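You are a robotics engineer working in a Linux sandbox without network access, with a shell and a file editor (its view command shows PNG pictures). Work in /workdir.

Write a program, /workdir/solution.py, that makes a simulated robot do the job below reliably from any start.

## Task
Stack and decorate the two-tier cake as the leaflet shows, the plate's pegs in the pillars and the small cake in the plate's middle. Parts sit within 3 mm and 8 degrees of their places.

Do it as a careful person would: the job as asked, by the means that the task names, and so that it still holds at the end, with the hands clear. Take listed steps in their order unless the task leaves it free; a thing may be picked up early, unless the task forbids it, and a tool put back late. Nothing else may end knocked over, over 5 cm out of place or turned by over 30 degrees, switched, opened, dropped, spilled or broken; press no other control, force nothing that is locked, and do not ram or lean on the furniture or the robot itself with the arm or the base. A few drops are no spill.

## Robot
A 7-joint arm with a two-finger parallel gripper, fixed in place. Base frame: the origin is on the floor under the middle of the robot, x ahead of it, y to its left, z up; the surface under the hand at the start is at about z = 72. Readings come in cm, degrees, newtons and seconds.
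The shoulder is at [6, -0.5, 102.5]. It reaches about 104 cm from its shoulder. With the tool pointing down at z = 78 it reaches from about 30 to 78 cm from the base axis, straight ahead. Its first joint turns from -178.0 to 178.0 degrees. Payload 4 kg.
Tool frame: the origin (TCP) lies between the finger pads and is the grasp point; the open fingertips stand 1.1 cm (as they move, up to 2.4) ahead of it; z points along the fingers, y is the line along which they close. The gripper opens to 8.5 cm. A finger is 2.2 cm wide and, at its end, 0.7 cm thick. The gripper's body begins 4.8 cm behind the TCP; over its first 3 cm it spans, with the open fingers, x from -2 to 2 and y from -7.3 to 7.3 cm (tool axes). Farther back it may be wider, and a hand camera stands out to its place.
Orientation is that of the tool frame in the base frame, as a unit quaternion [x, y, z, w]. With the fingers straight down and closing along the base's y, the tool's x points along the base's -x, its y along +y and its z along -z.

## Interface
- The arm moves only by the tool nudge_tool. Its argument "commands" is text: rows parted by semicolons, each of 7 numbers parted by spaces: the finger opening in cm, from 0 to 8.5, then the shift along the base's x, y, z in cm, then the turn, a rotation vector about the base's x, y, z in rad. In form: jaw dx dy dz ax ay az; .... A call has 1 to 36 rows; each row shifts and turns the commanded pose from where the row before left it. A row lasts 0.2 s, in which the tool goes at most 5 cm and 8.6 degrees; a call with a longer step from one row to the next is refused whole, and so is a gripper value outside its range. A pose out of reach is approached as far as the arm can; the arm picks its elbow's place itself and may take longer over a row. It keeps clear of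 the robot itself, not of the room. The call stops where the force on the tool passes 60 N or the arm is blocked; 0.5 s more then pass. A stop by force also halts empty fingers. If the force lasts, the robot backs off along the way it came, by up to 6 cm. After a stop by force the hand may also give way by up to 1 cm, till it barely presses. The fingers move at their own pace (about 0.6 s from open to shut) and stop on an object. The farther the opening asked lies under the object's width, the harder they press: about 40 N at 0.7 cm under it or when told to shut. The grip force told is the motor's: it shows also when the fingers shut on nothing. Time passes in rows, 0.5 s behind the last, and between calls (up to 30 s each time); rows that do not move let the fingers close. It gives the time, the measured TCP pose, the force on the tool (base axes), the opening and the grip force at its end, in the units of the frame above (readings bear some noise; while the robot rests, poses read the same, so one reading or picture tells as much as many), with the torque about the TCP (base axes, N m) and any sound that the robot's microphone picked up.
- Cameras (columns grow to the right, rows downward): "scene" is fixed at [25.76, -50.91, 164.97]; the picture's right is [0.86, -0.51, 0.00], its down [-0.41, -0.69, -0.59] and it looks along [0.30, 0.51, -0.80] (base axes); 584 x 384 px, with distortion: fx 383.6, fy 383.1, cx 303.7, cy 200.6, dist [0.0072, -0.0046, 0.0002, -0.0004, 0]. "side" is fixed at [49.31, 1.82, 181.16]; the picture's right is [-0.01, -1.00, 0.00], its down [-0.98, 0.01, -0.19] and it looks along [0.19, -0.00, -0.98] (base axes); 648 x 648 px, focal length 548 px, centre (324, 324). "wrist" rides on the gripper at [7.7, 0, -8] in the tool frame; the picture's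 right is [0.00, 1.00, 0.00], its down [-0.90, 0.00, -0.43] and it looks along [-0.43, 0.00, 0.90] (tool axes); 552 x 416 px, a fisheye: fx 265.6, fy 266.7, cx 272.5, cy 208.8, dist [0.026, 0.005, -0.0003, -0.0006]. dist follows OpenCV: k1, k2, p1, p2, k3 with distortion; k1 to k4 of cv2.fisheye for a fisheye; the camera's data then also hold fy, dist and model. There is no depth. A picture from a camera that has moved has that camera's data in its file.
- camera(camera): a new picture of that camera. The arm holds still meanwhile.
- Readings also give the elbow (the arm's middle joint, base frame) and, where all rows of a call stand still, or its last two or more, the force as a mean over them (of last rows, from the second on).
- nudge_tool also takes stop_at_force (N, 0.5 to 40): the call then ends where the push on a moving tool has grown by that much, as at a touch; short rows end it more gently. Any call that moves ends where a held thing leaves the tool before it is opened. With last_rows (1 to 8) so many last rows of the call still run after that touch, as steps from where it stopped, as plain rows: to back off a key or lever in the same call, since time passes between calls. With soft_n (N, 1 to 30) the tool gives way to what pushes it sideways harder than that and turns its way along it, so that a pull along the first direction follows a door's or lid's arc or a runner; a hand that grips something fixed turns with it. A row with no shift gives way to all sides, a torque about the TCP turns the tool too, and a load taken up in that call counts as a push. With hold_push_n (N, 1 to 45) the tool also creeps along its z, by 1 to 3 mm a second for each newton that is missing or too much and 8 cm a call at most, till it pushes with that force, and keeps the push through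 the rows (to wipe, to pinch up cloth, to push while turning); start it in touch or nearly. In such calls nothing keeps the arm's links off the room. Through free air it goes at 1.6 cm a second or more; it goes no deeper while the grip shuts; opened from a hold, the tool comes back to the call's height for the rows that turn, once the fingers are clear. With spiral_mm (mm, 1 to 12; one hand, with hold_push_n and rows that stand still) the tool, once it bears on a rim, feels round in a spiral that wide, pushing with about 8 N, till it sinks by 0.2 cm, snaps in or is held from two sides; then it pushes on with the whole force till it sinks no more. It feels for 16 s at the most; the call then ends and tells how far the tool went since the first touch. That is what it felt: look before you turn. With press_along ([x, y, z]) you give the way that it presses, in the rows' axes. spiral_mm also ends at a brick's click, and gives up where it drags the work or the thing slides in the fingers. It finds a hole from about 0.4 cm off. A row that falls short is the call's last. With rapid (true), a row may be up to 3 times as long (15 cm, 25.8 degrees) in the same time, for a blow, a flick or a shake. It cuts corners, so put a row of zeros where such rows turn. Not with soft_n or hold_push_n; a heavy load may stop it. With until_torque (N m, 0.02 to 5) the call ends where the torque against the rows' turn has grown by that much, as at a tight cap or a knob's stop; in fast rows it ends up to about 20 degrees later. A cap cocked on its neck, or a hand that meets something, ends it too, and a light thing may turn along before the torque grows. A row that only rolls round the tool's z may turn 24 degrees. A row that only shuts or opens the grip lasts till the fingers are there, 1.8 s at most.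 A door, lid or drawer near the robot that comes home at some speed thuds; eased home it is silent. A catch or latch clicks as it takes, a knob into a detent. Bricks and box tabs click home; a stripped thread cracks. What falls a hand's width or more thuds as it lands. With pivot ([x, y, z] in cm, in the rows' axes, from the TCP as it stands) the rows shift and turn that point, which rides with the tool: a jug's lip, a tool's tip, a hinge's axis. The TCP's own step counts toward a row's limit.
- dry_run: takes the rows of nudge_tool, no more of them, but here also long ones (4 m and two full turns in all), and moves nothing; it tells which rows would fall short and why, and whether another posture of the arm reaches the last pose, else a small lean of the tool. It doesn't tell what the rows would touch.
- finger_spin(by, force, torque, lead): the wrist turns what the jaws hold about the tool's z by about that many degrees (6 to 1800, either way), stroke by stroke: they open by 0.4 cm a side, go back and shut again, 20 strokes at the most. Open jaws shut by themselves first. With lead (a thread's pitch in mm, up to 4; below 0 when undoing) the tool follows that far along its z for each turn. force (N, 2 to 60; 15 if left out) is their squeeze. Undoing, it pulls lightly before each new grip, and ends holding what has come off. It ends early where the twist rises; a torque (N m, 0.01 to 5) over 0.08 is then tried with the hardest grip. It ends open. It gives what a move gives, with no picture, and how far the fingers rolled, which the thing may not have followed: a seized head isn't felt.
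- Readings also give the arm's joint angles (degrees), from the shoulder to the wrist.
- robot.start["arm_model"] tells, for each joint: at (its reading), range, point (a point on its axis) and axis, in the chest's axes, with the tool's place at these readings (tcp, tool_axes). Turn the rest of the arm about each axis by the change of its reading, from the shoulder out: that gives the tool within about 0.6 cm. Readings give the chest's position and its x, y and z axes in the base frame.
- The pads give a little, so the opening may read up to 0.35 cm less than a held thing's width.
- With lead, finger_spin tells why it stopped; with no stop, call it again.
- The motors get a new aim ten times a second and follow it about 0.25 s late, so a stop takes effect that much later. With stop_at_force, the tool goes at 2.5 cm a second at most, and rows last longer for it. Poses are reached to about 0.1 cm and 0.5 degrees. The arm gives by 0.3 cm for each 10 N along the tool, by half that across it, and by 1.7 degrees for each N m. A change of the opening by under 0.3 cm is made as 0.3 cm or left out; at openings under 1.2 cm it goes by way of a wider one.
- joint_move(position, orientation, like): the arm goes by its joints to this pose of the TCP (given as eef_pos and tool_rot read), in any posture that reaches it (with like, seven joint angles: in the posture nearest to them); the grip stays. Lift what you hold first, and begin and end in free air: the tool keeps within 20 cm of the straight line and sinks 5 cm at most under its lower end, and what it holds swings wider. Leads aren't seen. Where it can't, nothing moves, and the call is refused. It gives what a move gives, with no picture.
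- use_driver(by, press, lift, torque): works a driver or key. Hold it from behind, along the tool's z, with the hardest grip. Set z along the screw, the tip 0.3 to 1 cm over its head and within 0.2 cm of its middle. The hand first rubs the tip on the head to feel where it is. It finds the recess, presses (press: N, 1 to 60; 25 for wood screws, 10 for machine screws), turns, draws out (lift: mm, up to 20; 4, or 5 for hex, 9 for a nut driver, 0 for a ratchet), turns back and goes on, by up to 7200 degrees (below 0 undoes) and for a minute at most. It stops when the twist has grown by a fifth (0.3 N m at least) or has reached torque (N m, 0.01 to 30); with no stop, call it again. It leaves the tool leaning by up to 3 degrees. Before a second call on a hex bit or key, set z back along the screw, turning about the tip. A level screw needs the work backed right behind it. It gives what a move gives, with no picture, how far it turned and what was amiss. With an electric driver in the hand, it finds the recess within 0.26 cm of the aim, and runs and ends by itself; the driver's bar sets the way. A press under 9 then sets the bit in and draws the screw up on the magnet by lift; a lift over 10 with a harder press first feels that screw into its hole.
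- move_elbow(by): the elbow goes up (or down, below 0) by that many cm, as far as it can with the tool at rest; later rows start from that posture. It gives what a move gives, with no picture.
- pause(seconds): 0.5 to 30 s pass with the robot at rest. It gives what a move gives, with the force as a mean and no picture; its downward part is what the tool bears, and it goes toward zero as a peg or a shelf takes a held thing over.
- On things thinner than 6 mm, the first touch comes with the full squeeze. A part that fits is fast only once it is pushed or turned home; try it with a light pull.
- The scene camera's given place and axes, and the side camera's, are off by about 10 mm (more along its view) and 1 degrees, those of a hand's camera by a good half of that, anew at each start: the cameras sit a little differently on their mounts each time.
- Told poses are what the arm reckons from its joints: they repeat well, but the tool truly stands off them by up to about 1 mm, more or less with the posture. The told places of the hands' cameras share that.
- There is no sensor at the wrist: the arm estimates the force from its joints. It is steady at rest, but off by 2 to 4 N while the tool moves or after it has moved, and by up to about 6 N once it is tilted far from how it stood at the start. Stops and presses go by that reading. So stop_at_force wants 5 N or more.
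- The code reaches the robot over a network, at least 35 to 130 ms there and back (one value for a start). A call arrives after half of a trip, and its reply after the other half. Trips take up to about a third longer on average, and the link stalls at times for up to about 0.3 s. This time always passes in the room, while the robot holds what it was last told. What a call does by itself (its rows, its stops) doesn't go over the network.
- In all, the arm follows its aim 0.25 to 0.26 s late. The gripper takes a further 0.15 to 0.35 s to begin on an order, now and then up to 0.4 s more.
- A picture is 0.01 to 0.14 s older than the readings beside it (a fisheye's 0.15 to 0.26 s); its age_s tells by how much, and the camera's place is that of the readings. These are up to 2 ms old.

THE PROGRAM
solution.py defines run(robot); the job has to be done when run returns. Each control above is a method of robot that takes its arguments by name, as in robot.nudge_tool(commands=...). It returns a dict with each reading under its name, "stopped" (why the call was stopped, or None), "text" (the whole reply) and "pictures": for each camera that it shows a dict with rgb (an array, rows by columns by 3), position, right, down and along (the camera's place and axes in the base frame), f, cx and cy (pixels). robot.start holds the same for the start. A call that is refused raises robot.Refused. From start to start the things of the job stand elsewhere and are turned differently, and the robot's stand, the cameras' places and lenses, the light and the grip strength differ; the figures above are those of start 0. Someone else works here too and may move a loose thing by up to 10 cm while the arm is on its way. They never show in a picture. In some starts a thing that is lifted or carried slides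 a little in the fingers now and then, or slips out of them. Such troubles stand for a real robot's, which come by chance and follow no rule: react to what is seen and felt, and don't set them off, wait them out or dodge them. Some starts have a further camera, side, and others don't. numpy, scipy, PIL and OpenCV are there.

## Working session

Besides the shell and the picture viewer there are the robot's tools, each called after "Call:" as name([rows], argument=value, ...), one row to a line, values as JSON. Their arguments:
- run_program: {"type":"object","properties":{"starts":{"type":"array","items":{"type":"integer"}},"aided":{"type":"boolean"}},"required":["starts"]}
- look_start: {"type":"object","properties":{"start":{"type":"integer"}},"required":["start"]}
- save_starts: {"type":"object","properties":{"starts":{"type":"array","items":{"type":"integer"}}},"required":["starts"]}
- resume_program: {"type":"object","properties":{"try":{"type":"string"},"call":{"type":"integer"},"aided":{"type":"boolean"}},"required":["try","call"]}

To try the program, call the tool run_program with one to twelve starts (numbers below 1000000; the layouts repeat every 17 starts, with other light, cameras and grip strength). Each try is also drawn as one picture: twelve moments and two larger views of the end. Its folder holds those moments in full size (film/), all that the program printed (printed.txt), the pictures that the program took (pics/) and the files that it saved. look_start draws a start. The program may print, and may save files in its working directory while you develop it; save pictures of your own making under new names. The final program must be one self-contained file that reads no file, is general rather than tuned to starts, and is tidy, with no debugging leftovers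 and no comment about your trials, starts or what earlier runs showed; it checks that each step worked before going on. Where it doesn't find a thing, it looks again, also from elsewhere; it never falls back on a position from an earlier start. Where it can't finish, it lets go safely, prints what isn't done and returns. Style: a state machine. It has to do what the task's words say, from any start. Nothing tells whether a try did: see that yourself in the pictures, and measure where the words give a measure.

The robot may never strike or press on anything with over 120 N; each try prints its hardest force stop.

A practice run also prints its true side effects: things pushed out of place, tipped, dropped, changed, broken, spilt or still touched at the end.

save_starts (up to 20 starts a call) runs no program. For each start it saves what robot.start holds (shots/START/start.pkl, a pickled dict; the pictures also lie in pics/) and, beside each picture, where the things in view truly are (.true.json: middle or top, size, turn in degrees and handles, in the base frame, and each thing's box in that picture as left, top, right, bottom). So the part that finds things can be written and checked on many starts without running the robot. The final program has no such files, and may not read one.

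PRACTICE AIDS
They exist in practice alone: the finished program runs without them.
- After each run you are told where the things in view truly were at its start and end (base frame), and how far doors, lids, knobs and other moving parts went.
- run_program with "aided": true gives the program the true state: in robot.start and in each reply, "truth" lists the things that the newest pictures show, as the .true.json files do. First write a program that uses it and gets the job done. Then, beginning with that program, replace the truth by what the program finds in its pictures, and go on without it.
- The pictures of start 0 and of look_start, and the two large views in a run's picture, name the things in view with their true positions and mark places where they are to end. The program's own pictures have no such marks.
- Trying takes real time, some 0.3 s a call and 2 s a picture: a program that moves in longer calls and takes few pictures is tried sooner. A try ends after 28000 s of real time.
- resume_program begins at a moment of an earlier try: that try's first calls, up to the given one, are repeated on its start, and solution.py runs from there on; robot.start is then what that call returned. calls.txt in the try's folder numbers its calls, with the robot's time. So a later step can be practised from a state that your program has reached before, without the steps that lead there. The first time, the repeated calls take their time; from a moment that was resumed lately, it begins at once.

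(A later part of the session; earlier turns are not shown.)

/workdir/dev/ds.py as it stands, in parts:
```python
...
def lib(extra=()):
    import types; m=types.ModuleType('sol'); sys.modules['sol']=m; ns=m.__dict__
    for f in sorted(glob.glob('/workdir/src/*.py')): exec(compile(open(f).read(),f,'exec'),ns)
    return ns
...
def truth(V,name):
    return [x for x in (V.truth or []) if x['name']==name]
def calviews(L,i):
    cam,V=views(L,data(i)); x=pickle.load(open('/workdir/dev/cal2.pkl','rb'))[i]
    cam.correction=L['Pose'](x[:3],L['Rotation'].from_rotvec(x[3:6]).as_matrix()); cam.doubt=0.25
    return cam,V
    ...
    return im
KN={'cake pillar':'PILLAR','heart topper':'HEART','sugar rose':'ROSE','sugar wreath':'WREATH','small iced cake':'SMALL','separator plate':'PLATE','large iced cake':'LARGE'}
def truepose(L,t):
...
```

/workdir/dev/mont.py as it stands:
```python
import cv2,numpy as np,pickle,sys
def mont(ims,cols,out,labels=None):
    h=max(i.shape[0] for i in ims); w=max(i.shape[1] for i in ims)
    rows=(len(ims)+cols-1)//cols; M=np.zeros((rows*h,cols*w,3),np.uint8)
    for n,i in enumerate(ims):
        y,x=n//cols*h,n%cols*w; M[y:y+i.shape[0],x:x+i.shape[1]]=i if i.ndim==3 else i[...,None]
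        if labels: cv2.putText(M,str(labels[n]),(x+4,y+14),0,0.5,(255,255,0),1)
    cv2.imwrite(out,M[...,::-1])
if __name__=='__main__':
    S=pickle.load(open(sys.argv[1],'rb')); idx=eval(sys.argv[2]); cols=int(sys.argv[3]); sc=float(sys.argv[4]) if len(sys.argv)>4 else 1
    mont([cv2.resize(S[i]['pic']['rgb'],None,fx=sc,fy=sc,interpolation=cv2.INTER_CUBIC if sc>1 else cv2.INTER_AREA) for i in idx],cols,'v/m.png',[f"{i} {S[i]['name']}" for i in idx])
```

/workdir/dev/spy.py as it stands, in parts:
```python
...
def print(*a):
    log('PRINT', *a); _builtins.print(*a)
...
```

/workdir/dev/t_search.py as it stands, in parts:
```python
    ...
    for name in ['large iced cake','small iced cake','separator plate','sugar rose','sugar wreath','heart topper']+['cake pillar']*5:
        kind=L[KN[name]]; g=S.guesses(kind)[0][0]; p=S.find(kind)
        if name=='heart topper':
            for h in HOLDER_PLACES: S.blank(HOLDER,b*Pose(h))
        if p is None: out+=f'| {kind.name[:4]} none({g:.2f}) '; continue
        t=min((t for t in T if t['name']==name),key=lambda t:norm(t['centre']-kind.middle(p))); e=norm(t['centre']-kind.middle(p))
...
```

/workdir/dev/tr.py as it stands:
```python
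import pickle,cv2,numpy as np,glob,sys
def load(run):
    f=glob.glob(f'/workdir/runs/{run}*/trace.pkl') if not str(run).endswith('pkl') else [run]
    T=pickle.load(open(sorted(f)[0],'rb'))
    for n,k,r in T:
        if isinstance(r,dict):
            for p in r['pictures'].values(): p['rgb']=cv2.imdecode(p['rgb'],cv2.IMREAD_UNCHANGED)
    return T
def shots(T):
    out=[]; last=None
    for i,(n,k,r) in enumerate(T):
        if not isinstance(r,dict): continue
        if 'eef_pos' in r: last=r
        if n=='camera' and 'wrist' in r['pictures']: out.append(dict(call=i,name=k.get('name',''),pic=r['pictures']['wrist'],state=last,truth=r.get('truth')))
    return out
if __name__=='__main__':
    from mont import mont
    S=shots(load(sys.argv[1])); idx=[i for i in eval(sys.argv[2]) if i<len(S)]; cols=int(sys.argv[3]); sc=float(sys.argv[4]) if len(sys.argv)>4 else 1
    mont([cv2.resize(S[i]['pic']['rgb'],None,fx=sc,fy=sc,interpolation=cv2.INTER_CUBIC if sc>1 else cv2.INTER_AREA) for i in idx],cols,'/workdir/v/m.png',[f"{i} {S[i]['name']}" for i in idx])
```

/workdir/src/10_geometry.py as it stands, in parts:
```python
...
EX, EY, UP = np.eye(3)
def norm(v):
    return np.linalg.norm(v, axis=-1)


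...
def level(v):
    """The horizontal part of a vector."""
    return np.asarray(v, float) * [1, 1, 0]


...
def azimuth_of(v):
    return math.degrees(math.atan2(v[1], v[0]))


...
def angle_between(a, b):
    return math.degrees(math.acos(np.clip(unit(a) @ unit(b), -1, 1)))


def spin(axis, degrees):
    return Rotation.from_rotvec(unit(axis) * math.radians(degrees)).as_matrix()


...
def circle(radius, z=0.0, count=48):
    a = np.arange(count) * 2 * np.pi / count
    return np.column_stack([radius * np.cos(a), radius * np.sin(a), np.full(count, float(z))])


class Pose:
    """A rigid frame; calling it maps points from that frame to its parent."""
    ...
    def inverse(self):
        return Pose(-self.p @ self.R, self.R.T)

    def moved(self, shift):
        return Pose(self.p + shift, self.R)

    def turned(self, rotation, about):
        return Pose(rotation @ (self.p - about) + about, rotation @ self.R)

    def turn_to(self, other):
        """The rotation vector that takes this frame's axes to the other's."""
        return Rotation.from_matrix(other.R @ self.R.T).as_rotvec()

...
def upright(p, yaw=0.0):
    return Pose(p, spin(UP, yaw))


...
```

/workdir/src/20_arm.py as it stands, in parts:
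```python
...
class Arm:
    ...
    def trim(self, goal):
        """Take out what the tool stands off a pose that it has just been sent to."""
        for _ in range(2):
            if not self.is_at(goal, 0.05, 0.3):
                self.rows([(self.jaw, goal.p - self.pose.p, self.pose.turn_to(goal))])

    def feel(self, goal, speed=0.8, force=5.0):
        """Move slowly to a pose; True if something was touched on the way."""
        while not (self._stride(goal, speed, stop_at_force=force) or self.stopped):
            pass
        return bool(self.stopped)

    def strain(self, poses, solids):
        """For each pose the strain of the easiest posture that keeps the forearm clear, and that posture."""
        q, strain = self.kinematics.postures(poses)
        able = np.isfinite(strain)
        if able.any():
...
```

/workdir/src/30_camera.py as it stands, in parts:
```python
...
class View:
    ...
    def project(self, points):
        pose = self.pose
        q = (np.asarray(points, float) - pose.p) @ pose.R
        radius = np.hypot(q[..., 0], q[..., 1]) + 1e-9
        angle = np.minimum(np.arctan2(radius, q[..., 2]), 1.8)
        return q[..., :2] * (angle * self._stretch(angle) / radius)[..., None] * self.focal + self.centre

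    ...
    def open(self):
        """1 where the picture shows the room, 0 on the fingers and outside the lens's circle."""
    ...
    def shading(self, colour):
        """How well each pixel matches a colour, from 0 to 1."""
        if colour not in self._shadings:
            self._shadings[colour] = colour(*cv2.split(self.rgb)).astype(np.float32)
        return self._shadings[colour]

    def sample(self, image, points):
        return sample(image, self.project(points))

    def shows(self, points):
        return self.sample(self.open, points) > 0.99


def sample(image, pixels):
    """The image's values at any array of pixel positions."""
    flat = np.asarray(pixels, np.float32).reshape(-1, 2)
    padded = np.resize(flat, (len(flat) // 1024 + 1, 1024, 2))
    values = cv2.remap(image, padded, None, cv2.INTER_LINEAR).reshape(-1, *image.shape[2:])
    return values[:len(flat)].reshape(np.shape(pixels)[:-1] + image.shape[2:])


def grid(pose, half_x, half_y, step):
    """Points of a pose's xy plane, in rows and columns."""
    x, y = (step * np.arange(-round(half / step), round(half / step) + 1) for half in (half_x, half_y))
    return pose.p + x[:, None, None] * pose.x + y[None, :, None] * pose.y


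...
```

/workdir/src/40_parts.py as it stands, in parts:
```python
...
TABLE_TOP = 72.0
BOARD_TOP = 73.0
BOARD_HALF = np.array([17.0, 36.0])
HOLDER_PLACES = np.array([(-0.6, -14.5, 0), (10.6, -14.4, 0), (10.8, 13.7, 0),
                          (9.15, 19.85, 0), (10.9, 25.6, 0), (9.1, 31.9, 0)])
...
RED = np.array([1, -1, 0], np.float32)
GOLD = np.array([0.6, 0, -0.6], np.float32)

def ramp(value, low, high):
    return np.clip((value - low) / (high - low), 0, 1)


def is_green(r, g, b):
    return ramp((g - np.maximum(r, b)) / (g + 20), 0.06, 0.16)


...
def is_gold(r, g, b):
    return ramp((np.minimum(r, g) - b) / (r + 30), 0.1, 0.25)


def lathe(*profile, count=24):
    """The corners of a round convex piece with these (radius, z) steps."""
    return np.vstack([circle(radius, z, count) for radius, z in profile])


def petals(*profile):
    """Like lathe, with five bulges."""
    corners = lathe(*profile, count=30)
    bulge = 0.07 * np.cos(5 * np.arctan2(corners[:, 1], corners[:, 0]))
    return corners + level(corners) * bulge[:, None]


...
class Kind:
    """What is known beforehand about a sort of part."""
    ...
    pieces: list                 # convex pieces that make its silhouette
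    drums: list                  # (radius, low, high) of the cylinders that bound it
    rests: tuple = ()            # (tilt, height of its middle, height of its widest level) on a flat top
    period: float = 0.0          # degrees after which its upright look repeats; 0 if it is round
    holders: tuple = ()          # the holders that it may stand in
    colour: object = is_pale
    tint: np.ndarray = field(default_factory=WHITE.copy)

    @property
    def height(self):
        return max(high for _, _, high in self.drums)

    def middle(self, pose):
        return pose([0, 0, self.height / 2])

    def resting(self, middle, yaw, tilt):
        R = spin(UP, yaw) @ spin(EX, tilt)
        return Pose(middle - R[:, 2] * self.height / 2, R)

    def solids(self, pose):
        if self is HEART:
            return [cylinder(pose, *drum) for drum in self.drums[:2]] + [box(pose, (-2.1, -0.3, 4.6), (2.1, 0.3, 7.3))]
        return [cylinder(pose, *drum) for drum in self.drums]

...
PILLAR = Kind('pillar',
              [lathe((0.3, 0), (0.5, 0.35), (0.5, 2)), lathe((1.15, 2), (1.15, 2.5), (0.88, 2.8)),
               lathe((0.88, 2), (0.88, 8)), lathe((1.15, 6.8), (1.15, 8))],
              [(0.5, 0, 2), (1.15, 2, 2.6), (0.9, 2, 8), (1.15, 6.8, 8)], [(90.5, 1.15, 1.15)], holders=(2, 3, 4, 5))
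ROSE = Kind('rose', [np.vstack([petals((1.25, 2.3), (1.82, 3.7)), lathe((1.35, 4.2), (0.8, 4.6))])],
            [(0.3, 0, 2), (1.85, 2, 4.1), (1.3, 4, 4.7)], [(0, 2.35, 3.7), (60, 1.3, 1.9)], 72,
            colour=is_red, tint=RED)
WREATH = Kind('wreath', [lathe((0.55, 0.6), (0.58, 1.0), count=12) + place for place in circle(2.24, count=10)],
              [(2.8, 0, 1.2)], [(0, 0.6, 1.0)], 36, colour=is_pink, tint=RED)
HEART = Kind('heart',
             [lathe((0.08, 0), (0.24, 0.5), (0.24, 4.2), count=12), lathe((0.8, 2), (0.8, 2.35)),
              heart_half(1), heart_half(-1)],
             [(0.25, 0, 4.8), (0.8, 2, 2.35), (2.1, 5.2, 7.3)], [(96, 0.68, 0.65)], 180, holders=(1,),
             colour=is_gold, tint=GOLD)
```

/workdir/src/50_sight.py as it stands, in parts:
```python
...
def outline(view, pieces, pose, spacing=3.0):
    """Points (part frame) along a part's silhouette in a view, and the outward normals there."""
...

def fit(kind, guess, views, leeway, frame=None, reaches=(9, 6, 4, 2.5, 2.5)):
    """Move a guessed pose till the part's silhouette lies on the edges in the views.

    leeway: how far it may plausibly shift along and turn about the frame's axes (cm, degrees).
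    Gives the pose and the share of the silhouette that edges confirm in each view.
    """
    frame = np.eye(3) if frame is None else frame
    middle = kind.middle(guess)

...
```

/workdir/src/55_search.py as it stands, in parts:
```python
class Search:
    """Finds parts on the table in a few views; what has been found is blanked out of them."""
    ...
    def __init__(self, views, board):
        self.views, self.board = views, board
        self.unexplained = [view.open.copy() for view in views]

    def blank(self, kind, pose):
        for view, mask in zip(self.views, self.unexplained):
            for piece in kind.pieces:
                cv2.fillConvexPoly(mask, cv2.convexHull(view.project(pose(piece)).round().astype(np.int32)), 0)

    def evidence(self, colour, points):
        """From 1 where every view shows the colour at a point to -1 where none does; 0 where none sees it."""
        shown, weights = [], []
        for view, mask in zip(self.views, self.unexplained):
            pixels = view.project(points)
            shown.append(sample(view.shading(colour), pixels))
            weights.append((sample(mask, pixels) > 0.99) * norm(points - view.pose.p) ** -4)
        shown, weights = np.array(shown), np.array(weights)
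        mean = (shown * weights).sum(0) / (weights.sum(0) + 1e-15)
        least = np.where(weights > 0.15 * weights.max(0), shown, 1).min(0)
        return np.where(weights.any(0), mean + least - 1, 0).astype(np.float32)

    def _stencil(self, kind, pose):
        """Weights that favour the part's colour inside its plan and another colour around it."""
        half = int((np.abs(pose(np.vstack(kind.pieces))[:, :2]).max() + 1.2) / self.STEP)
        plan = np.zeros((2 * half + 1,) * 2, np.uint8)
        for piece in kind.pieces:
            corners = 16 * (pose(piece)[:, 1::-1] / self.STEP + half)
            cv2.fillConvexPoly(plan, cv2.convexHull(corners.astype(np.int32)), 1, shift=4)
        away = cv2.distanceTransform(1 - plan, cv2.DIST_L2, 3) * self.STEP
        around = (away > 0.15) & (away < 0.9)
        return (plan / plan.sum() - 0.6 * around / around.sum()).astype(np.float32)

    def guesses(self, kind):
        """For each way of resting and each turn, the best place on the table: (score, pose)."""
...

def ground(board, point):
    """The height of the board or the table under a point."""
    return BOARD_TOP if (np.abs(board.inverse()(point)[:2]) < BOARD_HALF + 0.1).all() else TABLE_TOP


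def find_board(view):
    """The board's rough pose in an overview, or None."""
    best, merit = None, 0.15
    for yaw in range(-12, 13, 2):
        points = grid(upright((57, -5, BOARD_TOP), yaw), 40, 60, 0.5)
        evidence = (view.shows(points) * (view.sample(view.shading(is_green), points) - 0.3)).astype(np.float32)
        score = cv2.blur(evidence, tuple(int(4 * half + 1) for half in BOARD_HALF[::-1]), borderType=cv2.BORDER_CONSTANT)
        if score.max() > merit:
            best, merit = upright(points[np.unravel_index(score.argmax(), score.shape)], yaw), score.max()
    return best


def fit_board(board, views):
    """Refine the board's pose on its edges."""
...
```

View /workdir/v/m.png

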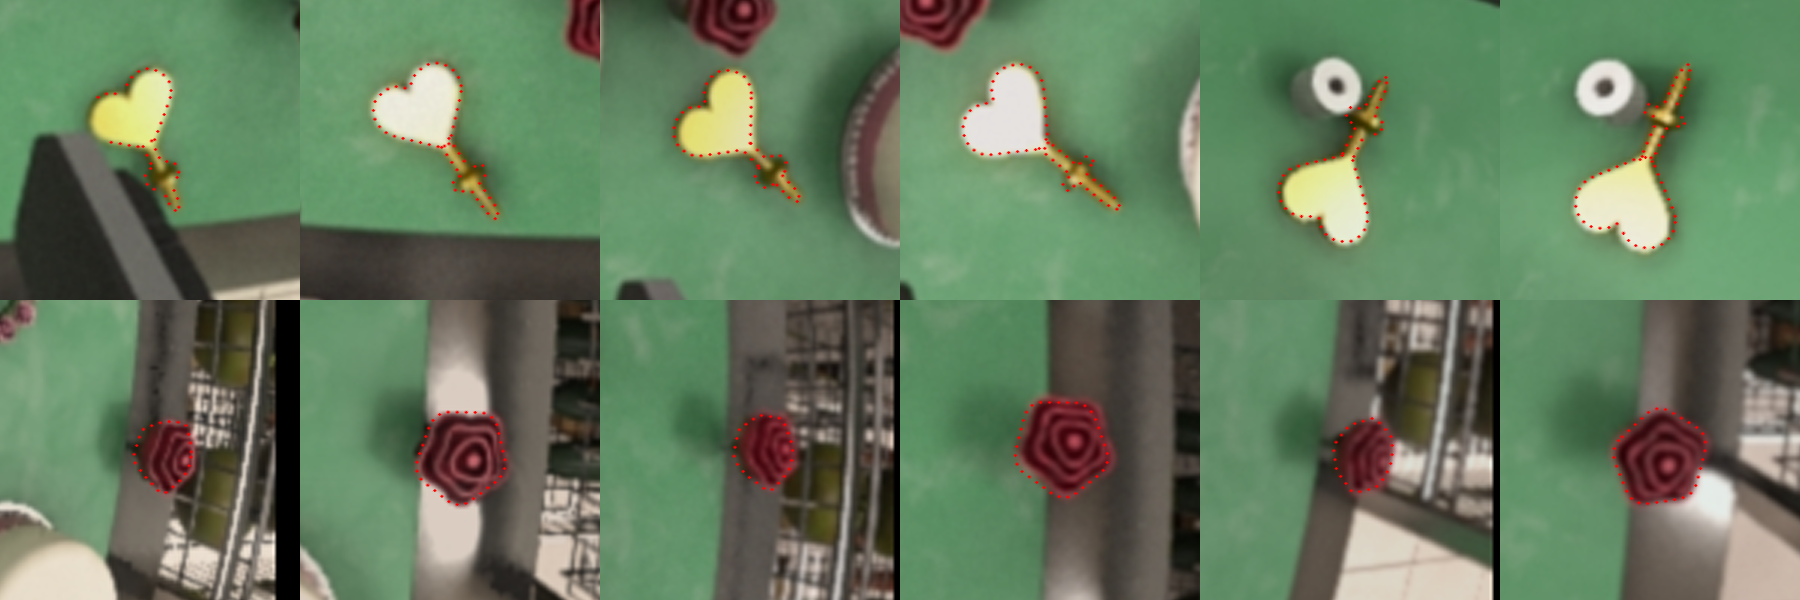

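```bash
cd /workdir && python3 - <<'E'
s=open('src/40_parts.py').read()
s=s.replace("GOLD = np.array([0.6, 0, -0.6], np.float32)","GOLD = np.array([0.8, -0.28, -0.35], np.float32)")
s=s.replace('''    return ramp((np.minimum(r, g) - b) / (r + 30), 0.1, 0.25)
''','''    glare = 0.8 * ramp(np.minimum(r, g), 150, 180) * (1 - is_green(r, g, b))
    return np.maximum(ramp((np.minimum(r, g) - b) / (r + 30), 0.1, 0.25), glare)
''')
open('src/40_parts.py','w').write(s)
s=open('src/55_search.py').read()
a=s.index('    def _stencil'); b=s.index('def ground(')
s=s[:a]+'''    def _stencil(self, kind, pose, height):
        """Weights that favour the part's colour inside its plan at a height and another colour around it."""
        pieces = [piece for piece in map(pose, kind.pieces) if piece[:, 2].max() > height - 0.5]
        half = int((np.abs(np.vstack(pieces)[:, :2]).max() + 1.2) / self.STEP)
        plan = np.zeros((2 * half + 1,) * 2, np.uint8)
        for piece in pieces:
            corners = 16 * (piece[:, 1::-1] / self.STEP + half)
            cv2.fillConvexPoly(plan, cv2.convexHull(corners.astype(np.int32)), 1, shift=4)
        away = cv2.distanceTransform(1 - plan, cv2.DIST_L2, 3) * self.STEP
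        around = (away > 0.15) & (away < 0.9)
        return (plan / plan.sum() - 0.6 * around / around.sum()).astype(np.float32)

    def _on_table(self, kind, near, radius):
        """Likely poses of such a part on the board or the table, from the best match down."""
        found = []
        for tilt, middle, widest in kind.rests:
            frame = Pose(level(near) + (BOARD_TOP + widest) * UP, self.board.R)
            points = grid(frame, *np.minimum(BOARD_HALF + 10, radius + kind.size / 2 + 1.5), self.STEP)
            evidence = self.evidence(kind.colour, points)
            if kind.size < 9:
                wide = cv2.morphologyEx(evidence, cv2.MORPH_OPEN, np.ones((int(5 / self.STEP),) * 2, np.uint8))
                evidence -= np.maximum(wide, 0)
            allowed = (norm(points - frame.p) < radius) & (overhang(self.board, points) < 4.5)
            for yaw in np.arange(0, 360, 10) if tilt else np.linspace(0, kind.period, 4 if kind.period else 1, False):
                stencil = self._stencil(kind, kind.resting(middle * UP, yaw, tilt), widest)
                score = np.where(allowed, cv2.filter2D(evidence, -1, stencil, borderType=cv2.BORDER_CONSTANT), -2)
                best = np.unravel_index(score.argmax(), score.shape)
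                place = points[best] + (middle - widest) * UP
                found.append((score[best], kind.resting(place, azimuth_of(self.board.x) + yaw, tilt)))
        found.sort(key=lambda guess: -guess[0])
        poses = []
        for score, pose in found[:8]:
            if score > max(0.4, found[0][0] - 0.3):
                poses += [pose] + self._off_board(kind, pose)
        return poses

    def _off_board(self, kind, pose):
        """How a part at the board's edge may stand instead: on the table, or tipped over the edge."""
        middle = kind.middle(pose)
        if overhang(self.board, middle) < -1.2:
            return []
        outward = max((sign * axis for axis in (self.board.x, self.board.y) for sign in (1, -1)),
                      key=lambda way: overhang(self.board, middle + way))
        eye = min((view.pose.p for view in self.views), key=lambda eye: norm(eye - middle))
        sight = (middle - eye) / abs(middle[2] - eye[2])
        return [pose.moved(sight * (BOARD_TOP - TABLE_TOP)), pose.turned(spin(np.cross(UP, outward), 10), middle)]

    def _in_holders(self, kind, near, radius):
        """Poses of such a part in those holders over which its colour shows."""
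        poses = []
        for holder in kind.holders:
            pose = self.board * Pose(HOLDER_PLACES[holder] + 0.2 * UP)
            probes = pose(circle(0.85, 7.9, 12) if kind is PILLAR else circle(0.1, 6.0, 4))
            if norm(level(pose.p - near)) < radius and self.evidence(kind.colour, probes).mean() > 0:
                poses += [pose * upright((0, 0, 0), yaw) for yaw in range(0, int(kind.period) or 1, 20)]
        return poses

    def find(self, kind, near=None, radius=60.0):
        """The pose of the most convincing part of this kind that is left, or None."""
        near = self.board.p if near is None else near
        best, merit = None, 0.62
        for guess in self._in_holders(kind, near, radius) + self._on_table(kind, near, radius):
            middle = kind.middle(guess)
            views = [view for view in self.views if view.shows(middle) and angle_between(view.pose.p - middle, UP) < 55]
            if views:
                pose, shares = fit(kind, guess, views, np.array([0.6, 0.6, 0.4, 3, 3, 15]))
                if (shares.max() + shares.mean()) / 2 > merit:
                    best, merit = pose, (shares.max() + shares.mean()) / 2
        if best:
            self.blank(kind, best)
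            best.merit = merit
        return best


def overhang(board, points):
    """How far points lie outside the board's edge; below 0 on the board."""
    return (np.abs(board.inverse()(points)[..., :2]) - BOARD_HALF).max(-1)


'''+s[s.index('def find_board('):]
open('src/55_search.py','w').write(s)
s=open('src/40_parts.py').read()
s=s.replace('''    def middle(self, pose):''','''    @property
    def size(self):
        return max(self.height, 2 * max(radius for radius, _, _ in self.drums))

    def middle(self, pose):''')
open('src/40_parts.py','w').write(s)
s=open('src/50_sight.py').read()
s=s.replace("reaches=(9, 6, 4, 2.5, 2.5)","reaches=(8, 5, 3, 2.5)")
open('src/50_sight.py','w').write(s)
s=open('dev/t_search.py').read()
s=s.replace("g=S.guesses(kind)[0][0]; ","").replace("none({g:.2f})","none").replace(" {g:.1f}","")
open('dev/t_search.py','w').write(s)
E
(python3 dev/t_search.py "range(9)" > v/a.txt &  python3 dev/t_search.py "range(9,17)" > v/b.txt; wait); cat v/a.txt v/b.txt | cut -d'|' -f2-
```

```text
 larg 0.82 0.16 | smal 0.82 0.28 | sepa 1.00 0.23 | rose 1.00 0.23 | wrea 1.00 0.13 | hear 0.95 0.20 | pill 0.99 0.19 | pill 0.97 0.21 | pill 0.92 0.20 | pill 0.81 0.20 | pill none  6.4s
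 larg 0.85 0.21 | smal none | sepa 1.00 0.13 | rose 1.00 0.21 | wrea 1.00 0.13 | hear 0.91 0.12 | pill 0.98 0.19 | pill 0.94 0.16 | pill 0.93 0.22 | pill 0.85 0.13 | pill none  6.4s
 larg 0.85 0.41 | smal 0.95 0.40 | sepa 0.86 0.28 | rose 1.00 0.39 | wrea 1.00 0.27 | hear 0.85 0.31 | pill 0.99 0.35 | pill 0.87 0.37 | pill 0.87 0.31 | pill none | pill none  6.5s
 larg 0.87 0.17 | smal 0.97 0.19 | sepa 1.00 0.14 | rose 1.00 0.34 | wrea 1.00 0.19 | hear 0.89 0.18 | pill 0.97 0.17 | pill 0.91 0.14 | pill 0.86 0.21 | pill 0.82 0.24 | pill none  6.5s
 larg 0.89 0.23 | smal 0.99 0.24 | sepa 1.00 0.18 | rose 1.00 0.33 | wrea 1.00 0.18 | hear 0.84 0.16 | pill 0.98 0.19 | pill 0.94 0.14 | pill 0.93 0.11 | pill 0.82 0.18 | pill 0.62 13.45 !!  6.3s
 larg 0.83 0.36 | smal 0.91 0.18 | sepa 1.00 0.12 | rose 1.00 0.37 | wrea 1.00 0.19 | hear 0.94 0.23 | pill 0.98 0.19 | pill 0.98 0.09 | pill 0.97 0.16 | pill 0.84 0.20 | pill none  5.9s
 larg 0.87 0.27 | smal 0.94 0.31 | sepa 1.00 0.21 | rose 0.95 0.27 | wrea 1.00 0.26 | hear 0.86 0.33 | pill 0.89 0.21 | pill 0.88 0.13 | pill 0.86 0.29 | pill none | pill none  6.6s
 larg 0.86 0.24 | smal 0.99 0.21 | sepa 0.97 0.19 | rose 1.00 0.37 | wrea 1.00 0.18 | hear 0.86 0.14 | pill 1.00 0.19 | pill 0.98 0.17 | pill 0.95 0.20 | pill 0.94 0.17 | pill none  6.1s
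 larg 0.89 0.16 | smal 0.96 0.20 | sepa 1.00 0.17 | rose 1.00 0.36 | wrea 1.00 0.23 | hear 0.93 0.23 | pill 0.98 0.14 | pill 0.94 0.19 | pill 0.89 0.15 | pill 0.86 0.16 | pill none  5.9s
 larg 0.86 0.19 | smal none | sepa 1.00 0.15 | rose 1.00 0.26 | wrea 0.99 0.15 | hear 0.94 0.20 | pill 0.99 0.17 | pill 0.96 0.12 | pill 0.77 0.05 | pill 0.71 0.15 | pill none  6.3s
 larg 0.85 0.20 | smal 0.96 0.18 | sepa 1.00 0.17 | rose 1.00 0.21 | wrea 0.99 0.16 | hear 0.92 0.10 | pill 0.99 0.17 | pill 0.98 0.13 | pill 0.94 0.20 | pill 0.81 0.13 | pill 0.62 26.08 !!  6.8s
 larg 0.88 0.40 | smal 0.94 0.19 | sepa 1.00 0.18 | rose 1.00 0.24 | wrea 1.00 0.17 | hear 0.88 0.17 | pill 0.97 0.17 | pill 0.95 0.15 | pill 0.94 0.17 | pill 0.92 0.17 | pill none  6.2s
 larg 0.86 0.23 | smal 0.89 0.21 | sepa 1.00 0.15 | rose 1.00 0.19 | wrea 1.00 0.06 | hear 0.90 0.16 | pill 0.95 0.17 | pill 0.95 0.11 | pill 0.94 0.16 | pill 0.85 0.20 | pill none  6.2s
 larg 0.85 0.20 | smal 0.72 0.46 !! | sepa 0.98 0.11 | rose 1.00 0.24 | wrea 1.00 0.13 | hear 0.93 0.15 | pill 0.99 0.17 | pill 0.97 0.26 | pill 0.93 0.09 | pill 0.78 0.34 | pill none  5.7s
 larg 0.86 0.18 | smal 0.84 0.21 | sepa 1.00 0.13 | rose 1.00 0.25 | wrea 1.00 0.14 | hear 0.81 0.04 | pill 0.98 0.10 | pill 0.97 0.06 | pill 0.94 0.10 | pill none | pill none  7.2s
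 larg 0.86 0.21 | smal 0.93 0.25 | sepa 0.98 0.11 | rose 0.72 1.26 !! | wrea 1.00 0.14 | hear 0.97 0.24 | pill 1.00 0.11 | pill 0.98 0.12 | pill 0.93 0.13 | pill 0.88 0.24 | pill none  6.1s
 larg 0.86 0.24 | smal 0.95 0.34 | sepa 1.00 0.21 | rose 0.99 0.30 | wrea 1.00 0.21 | hear 0.95 0.25 | pill 1.00 0.21 | pill 0.97 0.23 | pill 0.92 0.22 | pill 0.81 0.23 | pill none  5.9s
```

```bash
cd /workdir && python3 - <<'E'
import sys; sys.path.insert(0,'dev')
from ds import *
L=lib(); globals().update({k:v for k,v in L.items() if not k.startswith('__')})
ims=[]
for i,name,vi in ((1,'small iced cake',3),(9,'small iced cake',3),(2,'cake pillar',1),(6,'cake pillar',1),(14,'cake pillar',1),(15,'sugar rose',3)):
    cam,V=calviews(L,i); W=V[1:4]; b=fit_board(find_board(V[0]),W); S=Search(W,b); kind=L[KN[name]]
    S.find(LARGE); S.find(PLATE)
    for h in HOLDER_PLACES: S.blank(HOLDER,b*Pose(h))
    v=V[vi]; im=np.clip(v.rgb,0,255).astype(np.uint8).copy()
    def draw(p,col):
        for u in v.project(p(outline(v,kind.pieces,p)[0])): cv2.circle(im,tuple(map(int,u.round())),0,col,-1)
    if kind is PILLAR:
        for k in range(3): draw(S.find(kind),(0,0,255))
    for g in S._on_table(kind,b.p,60)[:1]: draw(g,(255,0,0))
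    ims.append(im[:330])
mont(ims,3,'v/m.png')
E
```

```text
(no output)
```

View /workdir/v/m.png

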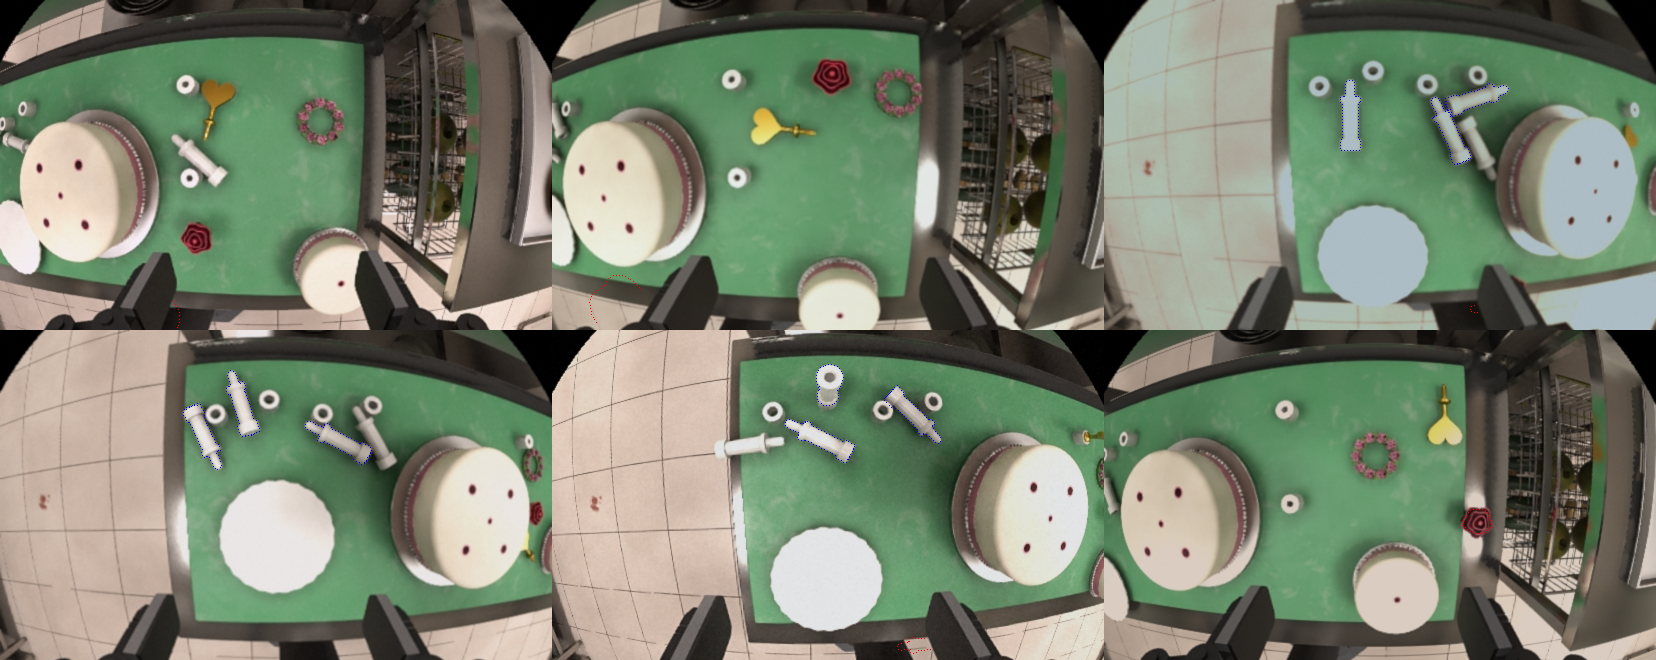

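```bash
cd /workdir && python3 - <<'E'
s=open('src/55_search.py').read()
s=s.replace('''            pixels = view.project(points)
            shown.append(sample(view.shading(colour), pixels))
''','''            pixels = view.project(points)
            shown.append(sample(view.shading(colour), pixels))
            if colour in (is_pale, is_gold):
                behind = points + (points - view.pose.p) * (points[..., 2:] - BOARD_TOP) / (view.pose.p[2] - points[..., 2:])
                shown[-1] = np.minimum(shown[-1], 1 - 0.4 * ramp(overhang(self.board, behind), 0, 1))
''')
a=s.index("                best = np.unravel_index(score.argmax()"); b=s.index("    def _off_board")
s=s[:a]+'''                for _ in range(2):
                    best = np.unravel_index(score.argmax(), score.shape)
                    place = points[best] + (middle - widest) * UP
                    found.append((score[best], kind.resting(place, azimuth_of(self.board.x) + yaw, tilt)))
                    cv2.circle(score, (int(best[1]), int(best[0])), int(3 / self.STEP), -2, -1)
        found.sort(key=lambda guess: -guess[0])
        poses = []
        for score, pose in found:
            if score > max(0.35, found[0][0] - 0.45) and len(poses) < 14 and not any(
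                    norm(pose.p - other.p) < 2.5 and norm(pose.turn_to(other)) < 0.2 for other in poses):
                poses.append(pose)
        return poses + [other for pose in poses for other in self._off_board(kind, pose)]

'''+s[b:]
s=s.replace('''                pose, shares = fit(kind, guess, views, np.array([0.6, 0.6, 0.4, 3, 3, 15]))
''','''                lying = guess.z[2] < 0.8
                leeway = np.array([0.5, 0.5, 0.5, 3, 12 if lying else 3, 5 if lying and kind is HEART else 20])
                pose, shares = fit(kind, guess, views, leeway, guess.R)
''')
open('src/55_search.py','w').write(s)
s=open('src/40_parts.py').read()
s=s.replace('''ROSE = Kind('rose', [np.vstack([petals((1.25, 2.3), (1.82, 3.7)), lathe((1.35, 4.2), (0.8, 4.6))])],
''','''ROSE = Kind('rose',
            [np.vstack([petals((1.25, 2.3), (1.82, 3.7)), lathe((1.35, 4.2), (0.8, 4.6))]),
             lathe((0.1, 0), (0.26, 0.5), (0.26, 1.9), count=12)],
''')
open('src/40_parts.py','w').write(s)
E
(python3 dev/t_search.py "range(9)" > v/a.txt &  python3 dev/t_search.py "range(9,17)" > v/b.txt; wait); cat v/a.txt v/b.txt | cut -d'|' -f3,5,7,10- ; python3 - <<'E'
import pickle
S=pickle.load(open('/workdir/runs/015_start14/shots.pkl','rb')); print([(i,s['name']) for i,s in enumerate(S)])
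E
python3 dev/mont.py runs/015_start14/shots.pkl "range(min(8,len(S)))" 4 0.8
```

```text
 smal 0.83 0.29 | rose 0.99 0.23 | hear 0.94 0.20 | pill 0.95 0.23 | pill 0.99 0.20 | pill 0.99 0.20  6.5s
 smal none | rose 0.97 0.21 | hear 0.93 0.13 | pill 0.93 0.23 | pill 0.86 0.14 | pill 0.99 0.21  6.0s
 smal 0.95 0.40 | rose 1.00 0.39 | hear 0.87 0.33 | pill 0.99 0.38 | pill 0.99 0.38 | pill 0.99 0.38  7.5s
 smal 0.97 0.19 | rose 0.96 0.34 | hear 0.89 0.18 | pill 0.90 0.17 | pill 0.86 0.25 | pill 0.97 0.16  7.0s
 smal 0.98 0.26 | rose 1.00 0.33 | hear 0.84 0.16 | pill 0.98 0.25 | pill 0.98 0.25 | pill 0.98 0.25  6.3s
 smal 0.92 0.20 | rose 1.00 0.38 | hear 0.94 0.23 | pill 0.98 0.16 | pill 0.98 0.16 | pill 0.98 0.16  6.4s
 smal 0.94 0.32 | rose 0.94 0.28 | hear 0.86 0.33 | pill 0.91 0.22 | pill 0.91 0.22 | pill 0.91 0.22  7.2s
 smal 0.99 0.21 | rose 0.96 0.38 | hear 0.87 0.15 | pill 0.95 0.23 | pill 0.95 0.19 | pill 0.99 0.21  7.0s
 smal 0.97 0.20 | rose 1.00 0.35 | hear 0.95 0.25 | pill 0.89 0.20 | pill 0.98 0.20 | pill 0.98 0.20  7.5s
 smal 0.86 0.27 | rose 0.98 0.26 | hear 0.95 0.20 | pill 0.99 0.16 | pill 0.99 0.16 | pill 0.99 0.16  7.2s
 smal 0.96 0.19 | rose 1.00 0.21 | hear 0.93 0.10 | pill 0.92 0.18 | pill 1.00 0.17 | pill 1.00 0.17  6.1s
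 smal 0.95 0.20 | rose 0.99 0.24 | hear 0.88 0.17 | pill 0.94 0.23 | pill 0.96 0.17 | pill 0.96 0.17  6.3s
 smal 0.88 0.22 | rose 1.00 0.19 | hear 0.90 0.18 | pill 0.93 0.19 | pill 0.88 0.25 | pill 0.96 0.15  6.3s
 smal 0.74 0.50 !! | rose 0.99 0.24 | hear 0.94 0.16 | pill 0.92 0.09 | pill 0.83 0.34 | pill 0.98 0.18  6.0s
 smal 0.84 0.26 | rose 1.00 0.25 | hear 0.78 0.02 | pill 0.98 0.07 | pill 0.98 0.07 | pill 0.98 0.07  8.1s
 smal 0.94 0.24 | rose 0.74 1.79 !! | hear 0.97 0.27 | pill 0.94 0.13 | pill 0.87 0.27 | pill 1.00 0.12  6.9s
 smal 0.93 0.34 | rose 0.96 0.30 | hear 0.95 0.27 | pill 0.93 0.20 | pill 0.98 0.27 | pill 0.98 0.27  6.4s
[(0, 'rose'), (1, 'rose'), (2, 'rose held'), (3, 'rose above'), (4, 'rose in'), (5, 'pillar held'), (6, 'pillar in'), (7, 'after')]
```

View /workdir/v/m.png

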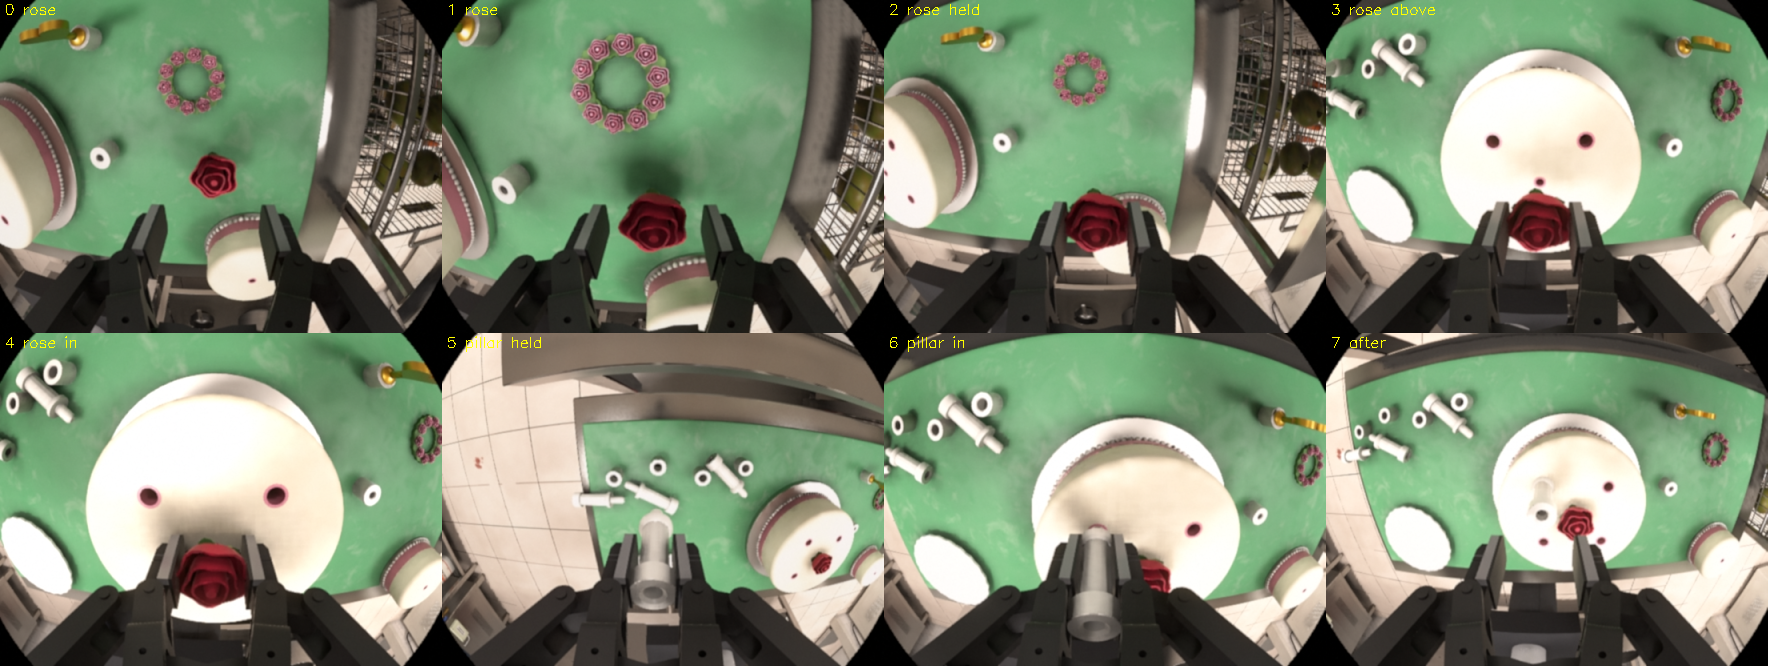

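```bash
cd /workdir && python3 - <<'E'
s=open('src/55_search.py').read()
s=s.replace('''        self.unexplained = [view.open.copy() for view in views]

    def blank(self, kind, pose):
''','''        self.unexplained = [view.open.copy() for view in views]
        self.taken = []

    def blank(self, kind, pose):
        self.taken += kind.solids(pose)
''')
s=s.replace('''                if (shares.max() + shares.mean()) / 2 > merit:
''','''                free = all(solid(kind.middle(pose)) > 0.3 for solid in self.taken)
                if free and (shares.max() + shares.mean()) / 2 > merit:
''')
open('src/55_search.py','w').write(s)
E
python3 - <<'E'
import sys; sys.path.insert(0,'/workdir/dev')
from ds import *
L=lib(); globals().update({k:v for k,v in L.items() if not k.startswith('__')})
cam,V=calviews(L,15); W=V[1:4]; b=fit_board(find_board(V[0]),W); S=Search(W,b)
for g in S._on_table(ROSE,b.p,60):
    vs=[v for v in W if v.shows(ROSE.middle(g)) and angle_between(v.pose.p-g.p,UP)<55]
    p,q=fit(ROSE,g,vs,np.array([.5,.5,.5,3,3,20]),g.R)
    print(ROSE.middle(g),round(angle_between(g.z,UP)),ROSE.middle(p),q)
print(truth(W[2],'sugar rose'))
E
```

```text
[ 57.21 -34.84  74.3 ] 60 [ 57.11 -34.66  74.92] [0.41 0.44]
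[ 55.56 -34.99  74.3 ] 60 [ 55.47 -34.65  74.97] [0.5  0.73]
[ 55.56 -34.69  74.3 ] 60 [ 55.46 -34.43  74.89] [0.44 0.62]
[ 57.21 -35.14  74.3 ] 60 [ 57.25 -34.95  74.91] [0.58 0.38]
[ 57.21 -34.54  74.3 ] 60 [ 57.09 -34.62  74.7 ] [0.34 0.42]
[ 55.86 -35.29  74.3 ] 60 [ 55.83 -34.87  74.92] [0.71 0.59]
[ 55.56 -34.39  74.3 ] 60 [ 55.83 -34.24  74.82] [0.48 0.49]
[ 56.76 -33.94  74.3 ] 60 [ 56.68 -34.    74.79] [0.59 0.47]
[ 57.21 -34.24  74.3 ] 60 [ 57.45 -34.09  74.72] [0.55 0.33]
[ 55.86 -34.09  74.3 ] 60 [ 55.78 -34.19  74.62] [0.52 0.42]
[ 56.91 -35.29  74.3 ] 60 [ 57.1  -35.2   74.77] [0.83 0.53]
[ 56.46 -35.59  74.3 ] 60 [ 56.45 -35.52  74.71] [0.68 0.61]
[ 56.76 -35.44  74.3 ] 60 [ 56.9  -35.34  74.75] [0.64 0.61]
[ 56.46 -33.79  74.3 ] 60 [ 56.5  -34.03  74.66] [0.68 0.54]
[ 57.07 -35.25  73.3 ] 60 [ 56.95 -35.11  74.05] [0.18 0.42]
[ 57.21 -34.84  74.3 ] 59 [ 57.11 -34.58  74.89] [0.43 0.51]
[ 55.37 -35.4   73.3 ] 60 [ 55.2  -35.2   73.53] [0.17 0.66]
[ 55.56 -34.99  74.3 ] 57 [ 55.46 -34.59  74.88] [0.44 0.72]
[ 55.37 -35.09  73.3 ] 60 [ 55.2  -35.03  73.59] [0.08 0.53]
[ 55.56 -34.69  74.3 ] 61 [ 55.45 -34.33  74.96] [0.52 0.57]
[ 57.07 -35.56  73.3 ] 60 [ 57.35 -35.5   73.93] [0.23 0.44]
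[ 57.21 -35.14  74.3 ] 55 [ 57.26 -34.81  74.99] [0.59 0.36]
[ 57.07 -34.94  73.3 ] 60 [ 56.92 -34.71  73.36] [0.3  0.33]
[ 57.21 -34.54  74.3 ] 62 [ 57.08 -34.53  74.71] [0.29 0.39]
[ 55.68 -35.71  73.3 ] 60 [ 55.77 -35.16  74.38] [0.38 0.56]
[ 55.86 -35.29  74.3 ] 54 [ 55.86 -34.88  74.88] [0.67 0.68]
[ 55.37 -34.78  73.3 ] 60 [ 55.7  -34.63  74.18] [0.32 0.37]
[ 55.56 -34.39  74.3 ] 64 [ 55.85 -34.17  74.87] [0.52 0.54]
[ 56.61 -34.32  73.3 ] 60 [ 56.61 -34.18  74.5 ] [0.64 0.51]
[ 56.76 -33.94  74.3 ] 69 [ 56.66 -34.05  74.82] [0.63 0.46]
[ 57.07 -34.63  73.3 ] 60 [ 56.82 -34.81  73.04] [0.26 0.42]
[ 57.21 -34.24  74.3 ] 65 [ 57.41 -34.39  74.61] [0.48 0.37]
[ 55.68 -34.47  73.3 ] 60 [ 55.64 -34.52  74.05] [0.41 0.39]
[ 55.86 -34.09  74.3 ] 68 [ 55.84 -34.23  74.63] [0.54 0.41]
[ 56.76 -35.71  73.3 ] 60 [ 56.6  -35.68  73.83] [0.35 0.59]
[ 56.91 -35.29  74.3 ] 53 [ 57.05 -34.99  74.85] [0.6  0.56]
[ 56.3  -36.02  73.3 ] 60 [ 56.34 -35.95  74.11] [0.62 0.63]
[ 56.46 -35.59  74.3 ] 50 [ 56.47 -35.38  74.55] [0.64 0.75]
[ 56.61 -35.87  73.3 ] 60 [ 56.56 -35.86  73.6 ] [0.22 0.5 ]
[ 56.76 -35.44  74.3 ] 51 [ 56.91 -35.3   74.56] [0.64 0.74]
[ 56.3  -34.16  73.3 ] 60 [ 56.36 -34.34  74.23] [0.59 0.53]
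[ 56.46 -33.79  74.3 ] 70 [ 56.48 -34.1   74.72] [0.7  0.44]
[{'name': 'sugar rose', 'centre': [56.5, -34.2, 74.3], 'size': [3.6, 3.6, 4.7], 'yaw': -107.0, 'tilt': 0, 'foot_top_z': [72.0, 76.7]}]
```

```bash
cd /workdir && python3 - <<'E'
import pickle
S=pickle.load(open('/workdir/runs/016_start14/shots.pkl','rb'))
for i,s in enumerate(S): print(i,s['name'],s['p'],s['R'][:,2].round(2),s['R'][:,0].round(2),s['gap'],[(t['centre'],t['yaw'],t['tilt']) for t in s['truth'] if 'plate' in t['name']])
E
python3 dev/mont.py runs/016_start14/shots.pkl "range(max(0,len(S)-6),len(S))" 3 1.1
```

```text
0 look [34.75 30.37 78.6 ] [ 0.48 -0.7  -0.53] [ 0.83  0.56 -0.  ] 1.39 [([42.9, 18.3, 73.7], 124.0, 0)]
1 look [37.57 26.12 77.71] [ 0.48 -0.7  -0.53] [ 0.83  0.56 -0.  ] 1.39 [([42.9, 18.3, 73.7], 124.0, 0)]
2 low [37.62 26.23 75.66] [ 0.47 -0.7  -0.54] [0.83 0.55 0.01] 1.39 [([42.9, 18.3, 73.7], 124.0, 0)]
3 in [39.04 24.11 75.6 ] [ 0.48 -0.7  -0.53] [0.83 0.56 0.  ] 1.39 [([43.4, 17.5, 73.8], 124.0, 0)]
4 grip [39.05 24.12 75.65] [ 0.48 -0.7  -0.52] [0.83 0.56 0.  ] 0.75 [([43.5, 17.4, 73.9], 124.0, 2)]
5 lift [38.87 24.16 77.4 ] [ 0.51 -0.75 -0.41] [0.83 0.56 0.  ] 0.51 [([43.3, 17.5, 74.6], 124.0, 13)]
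6 lift [38.76 24.42 80.03] [ 0.54 -0.8  -0.26] [ 0.83  0.56 -0.  ] 0.51 [([43.3, 17.5, 77.9], 124.0, 9)]
7 level [38.68 24.71 84.43] [ 0.56 -0.83 -0.  ] [ 0.83  0.56 -0.  ] 0.51 [([43.3, 17.6, 84.3], 124.0, 4)]
8 level [38.72 24.71 84.46] [ 0.56 -0.83 -0.  ] [ 0.83  0.56 -0.  ] 0.51 [([43.3, 17.5, 84.2], 124.0, 2)]
```

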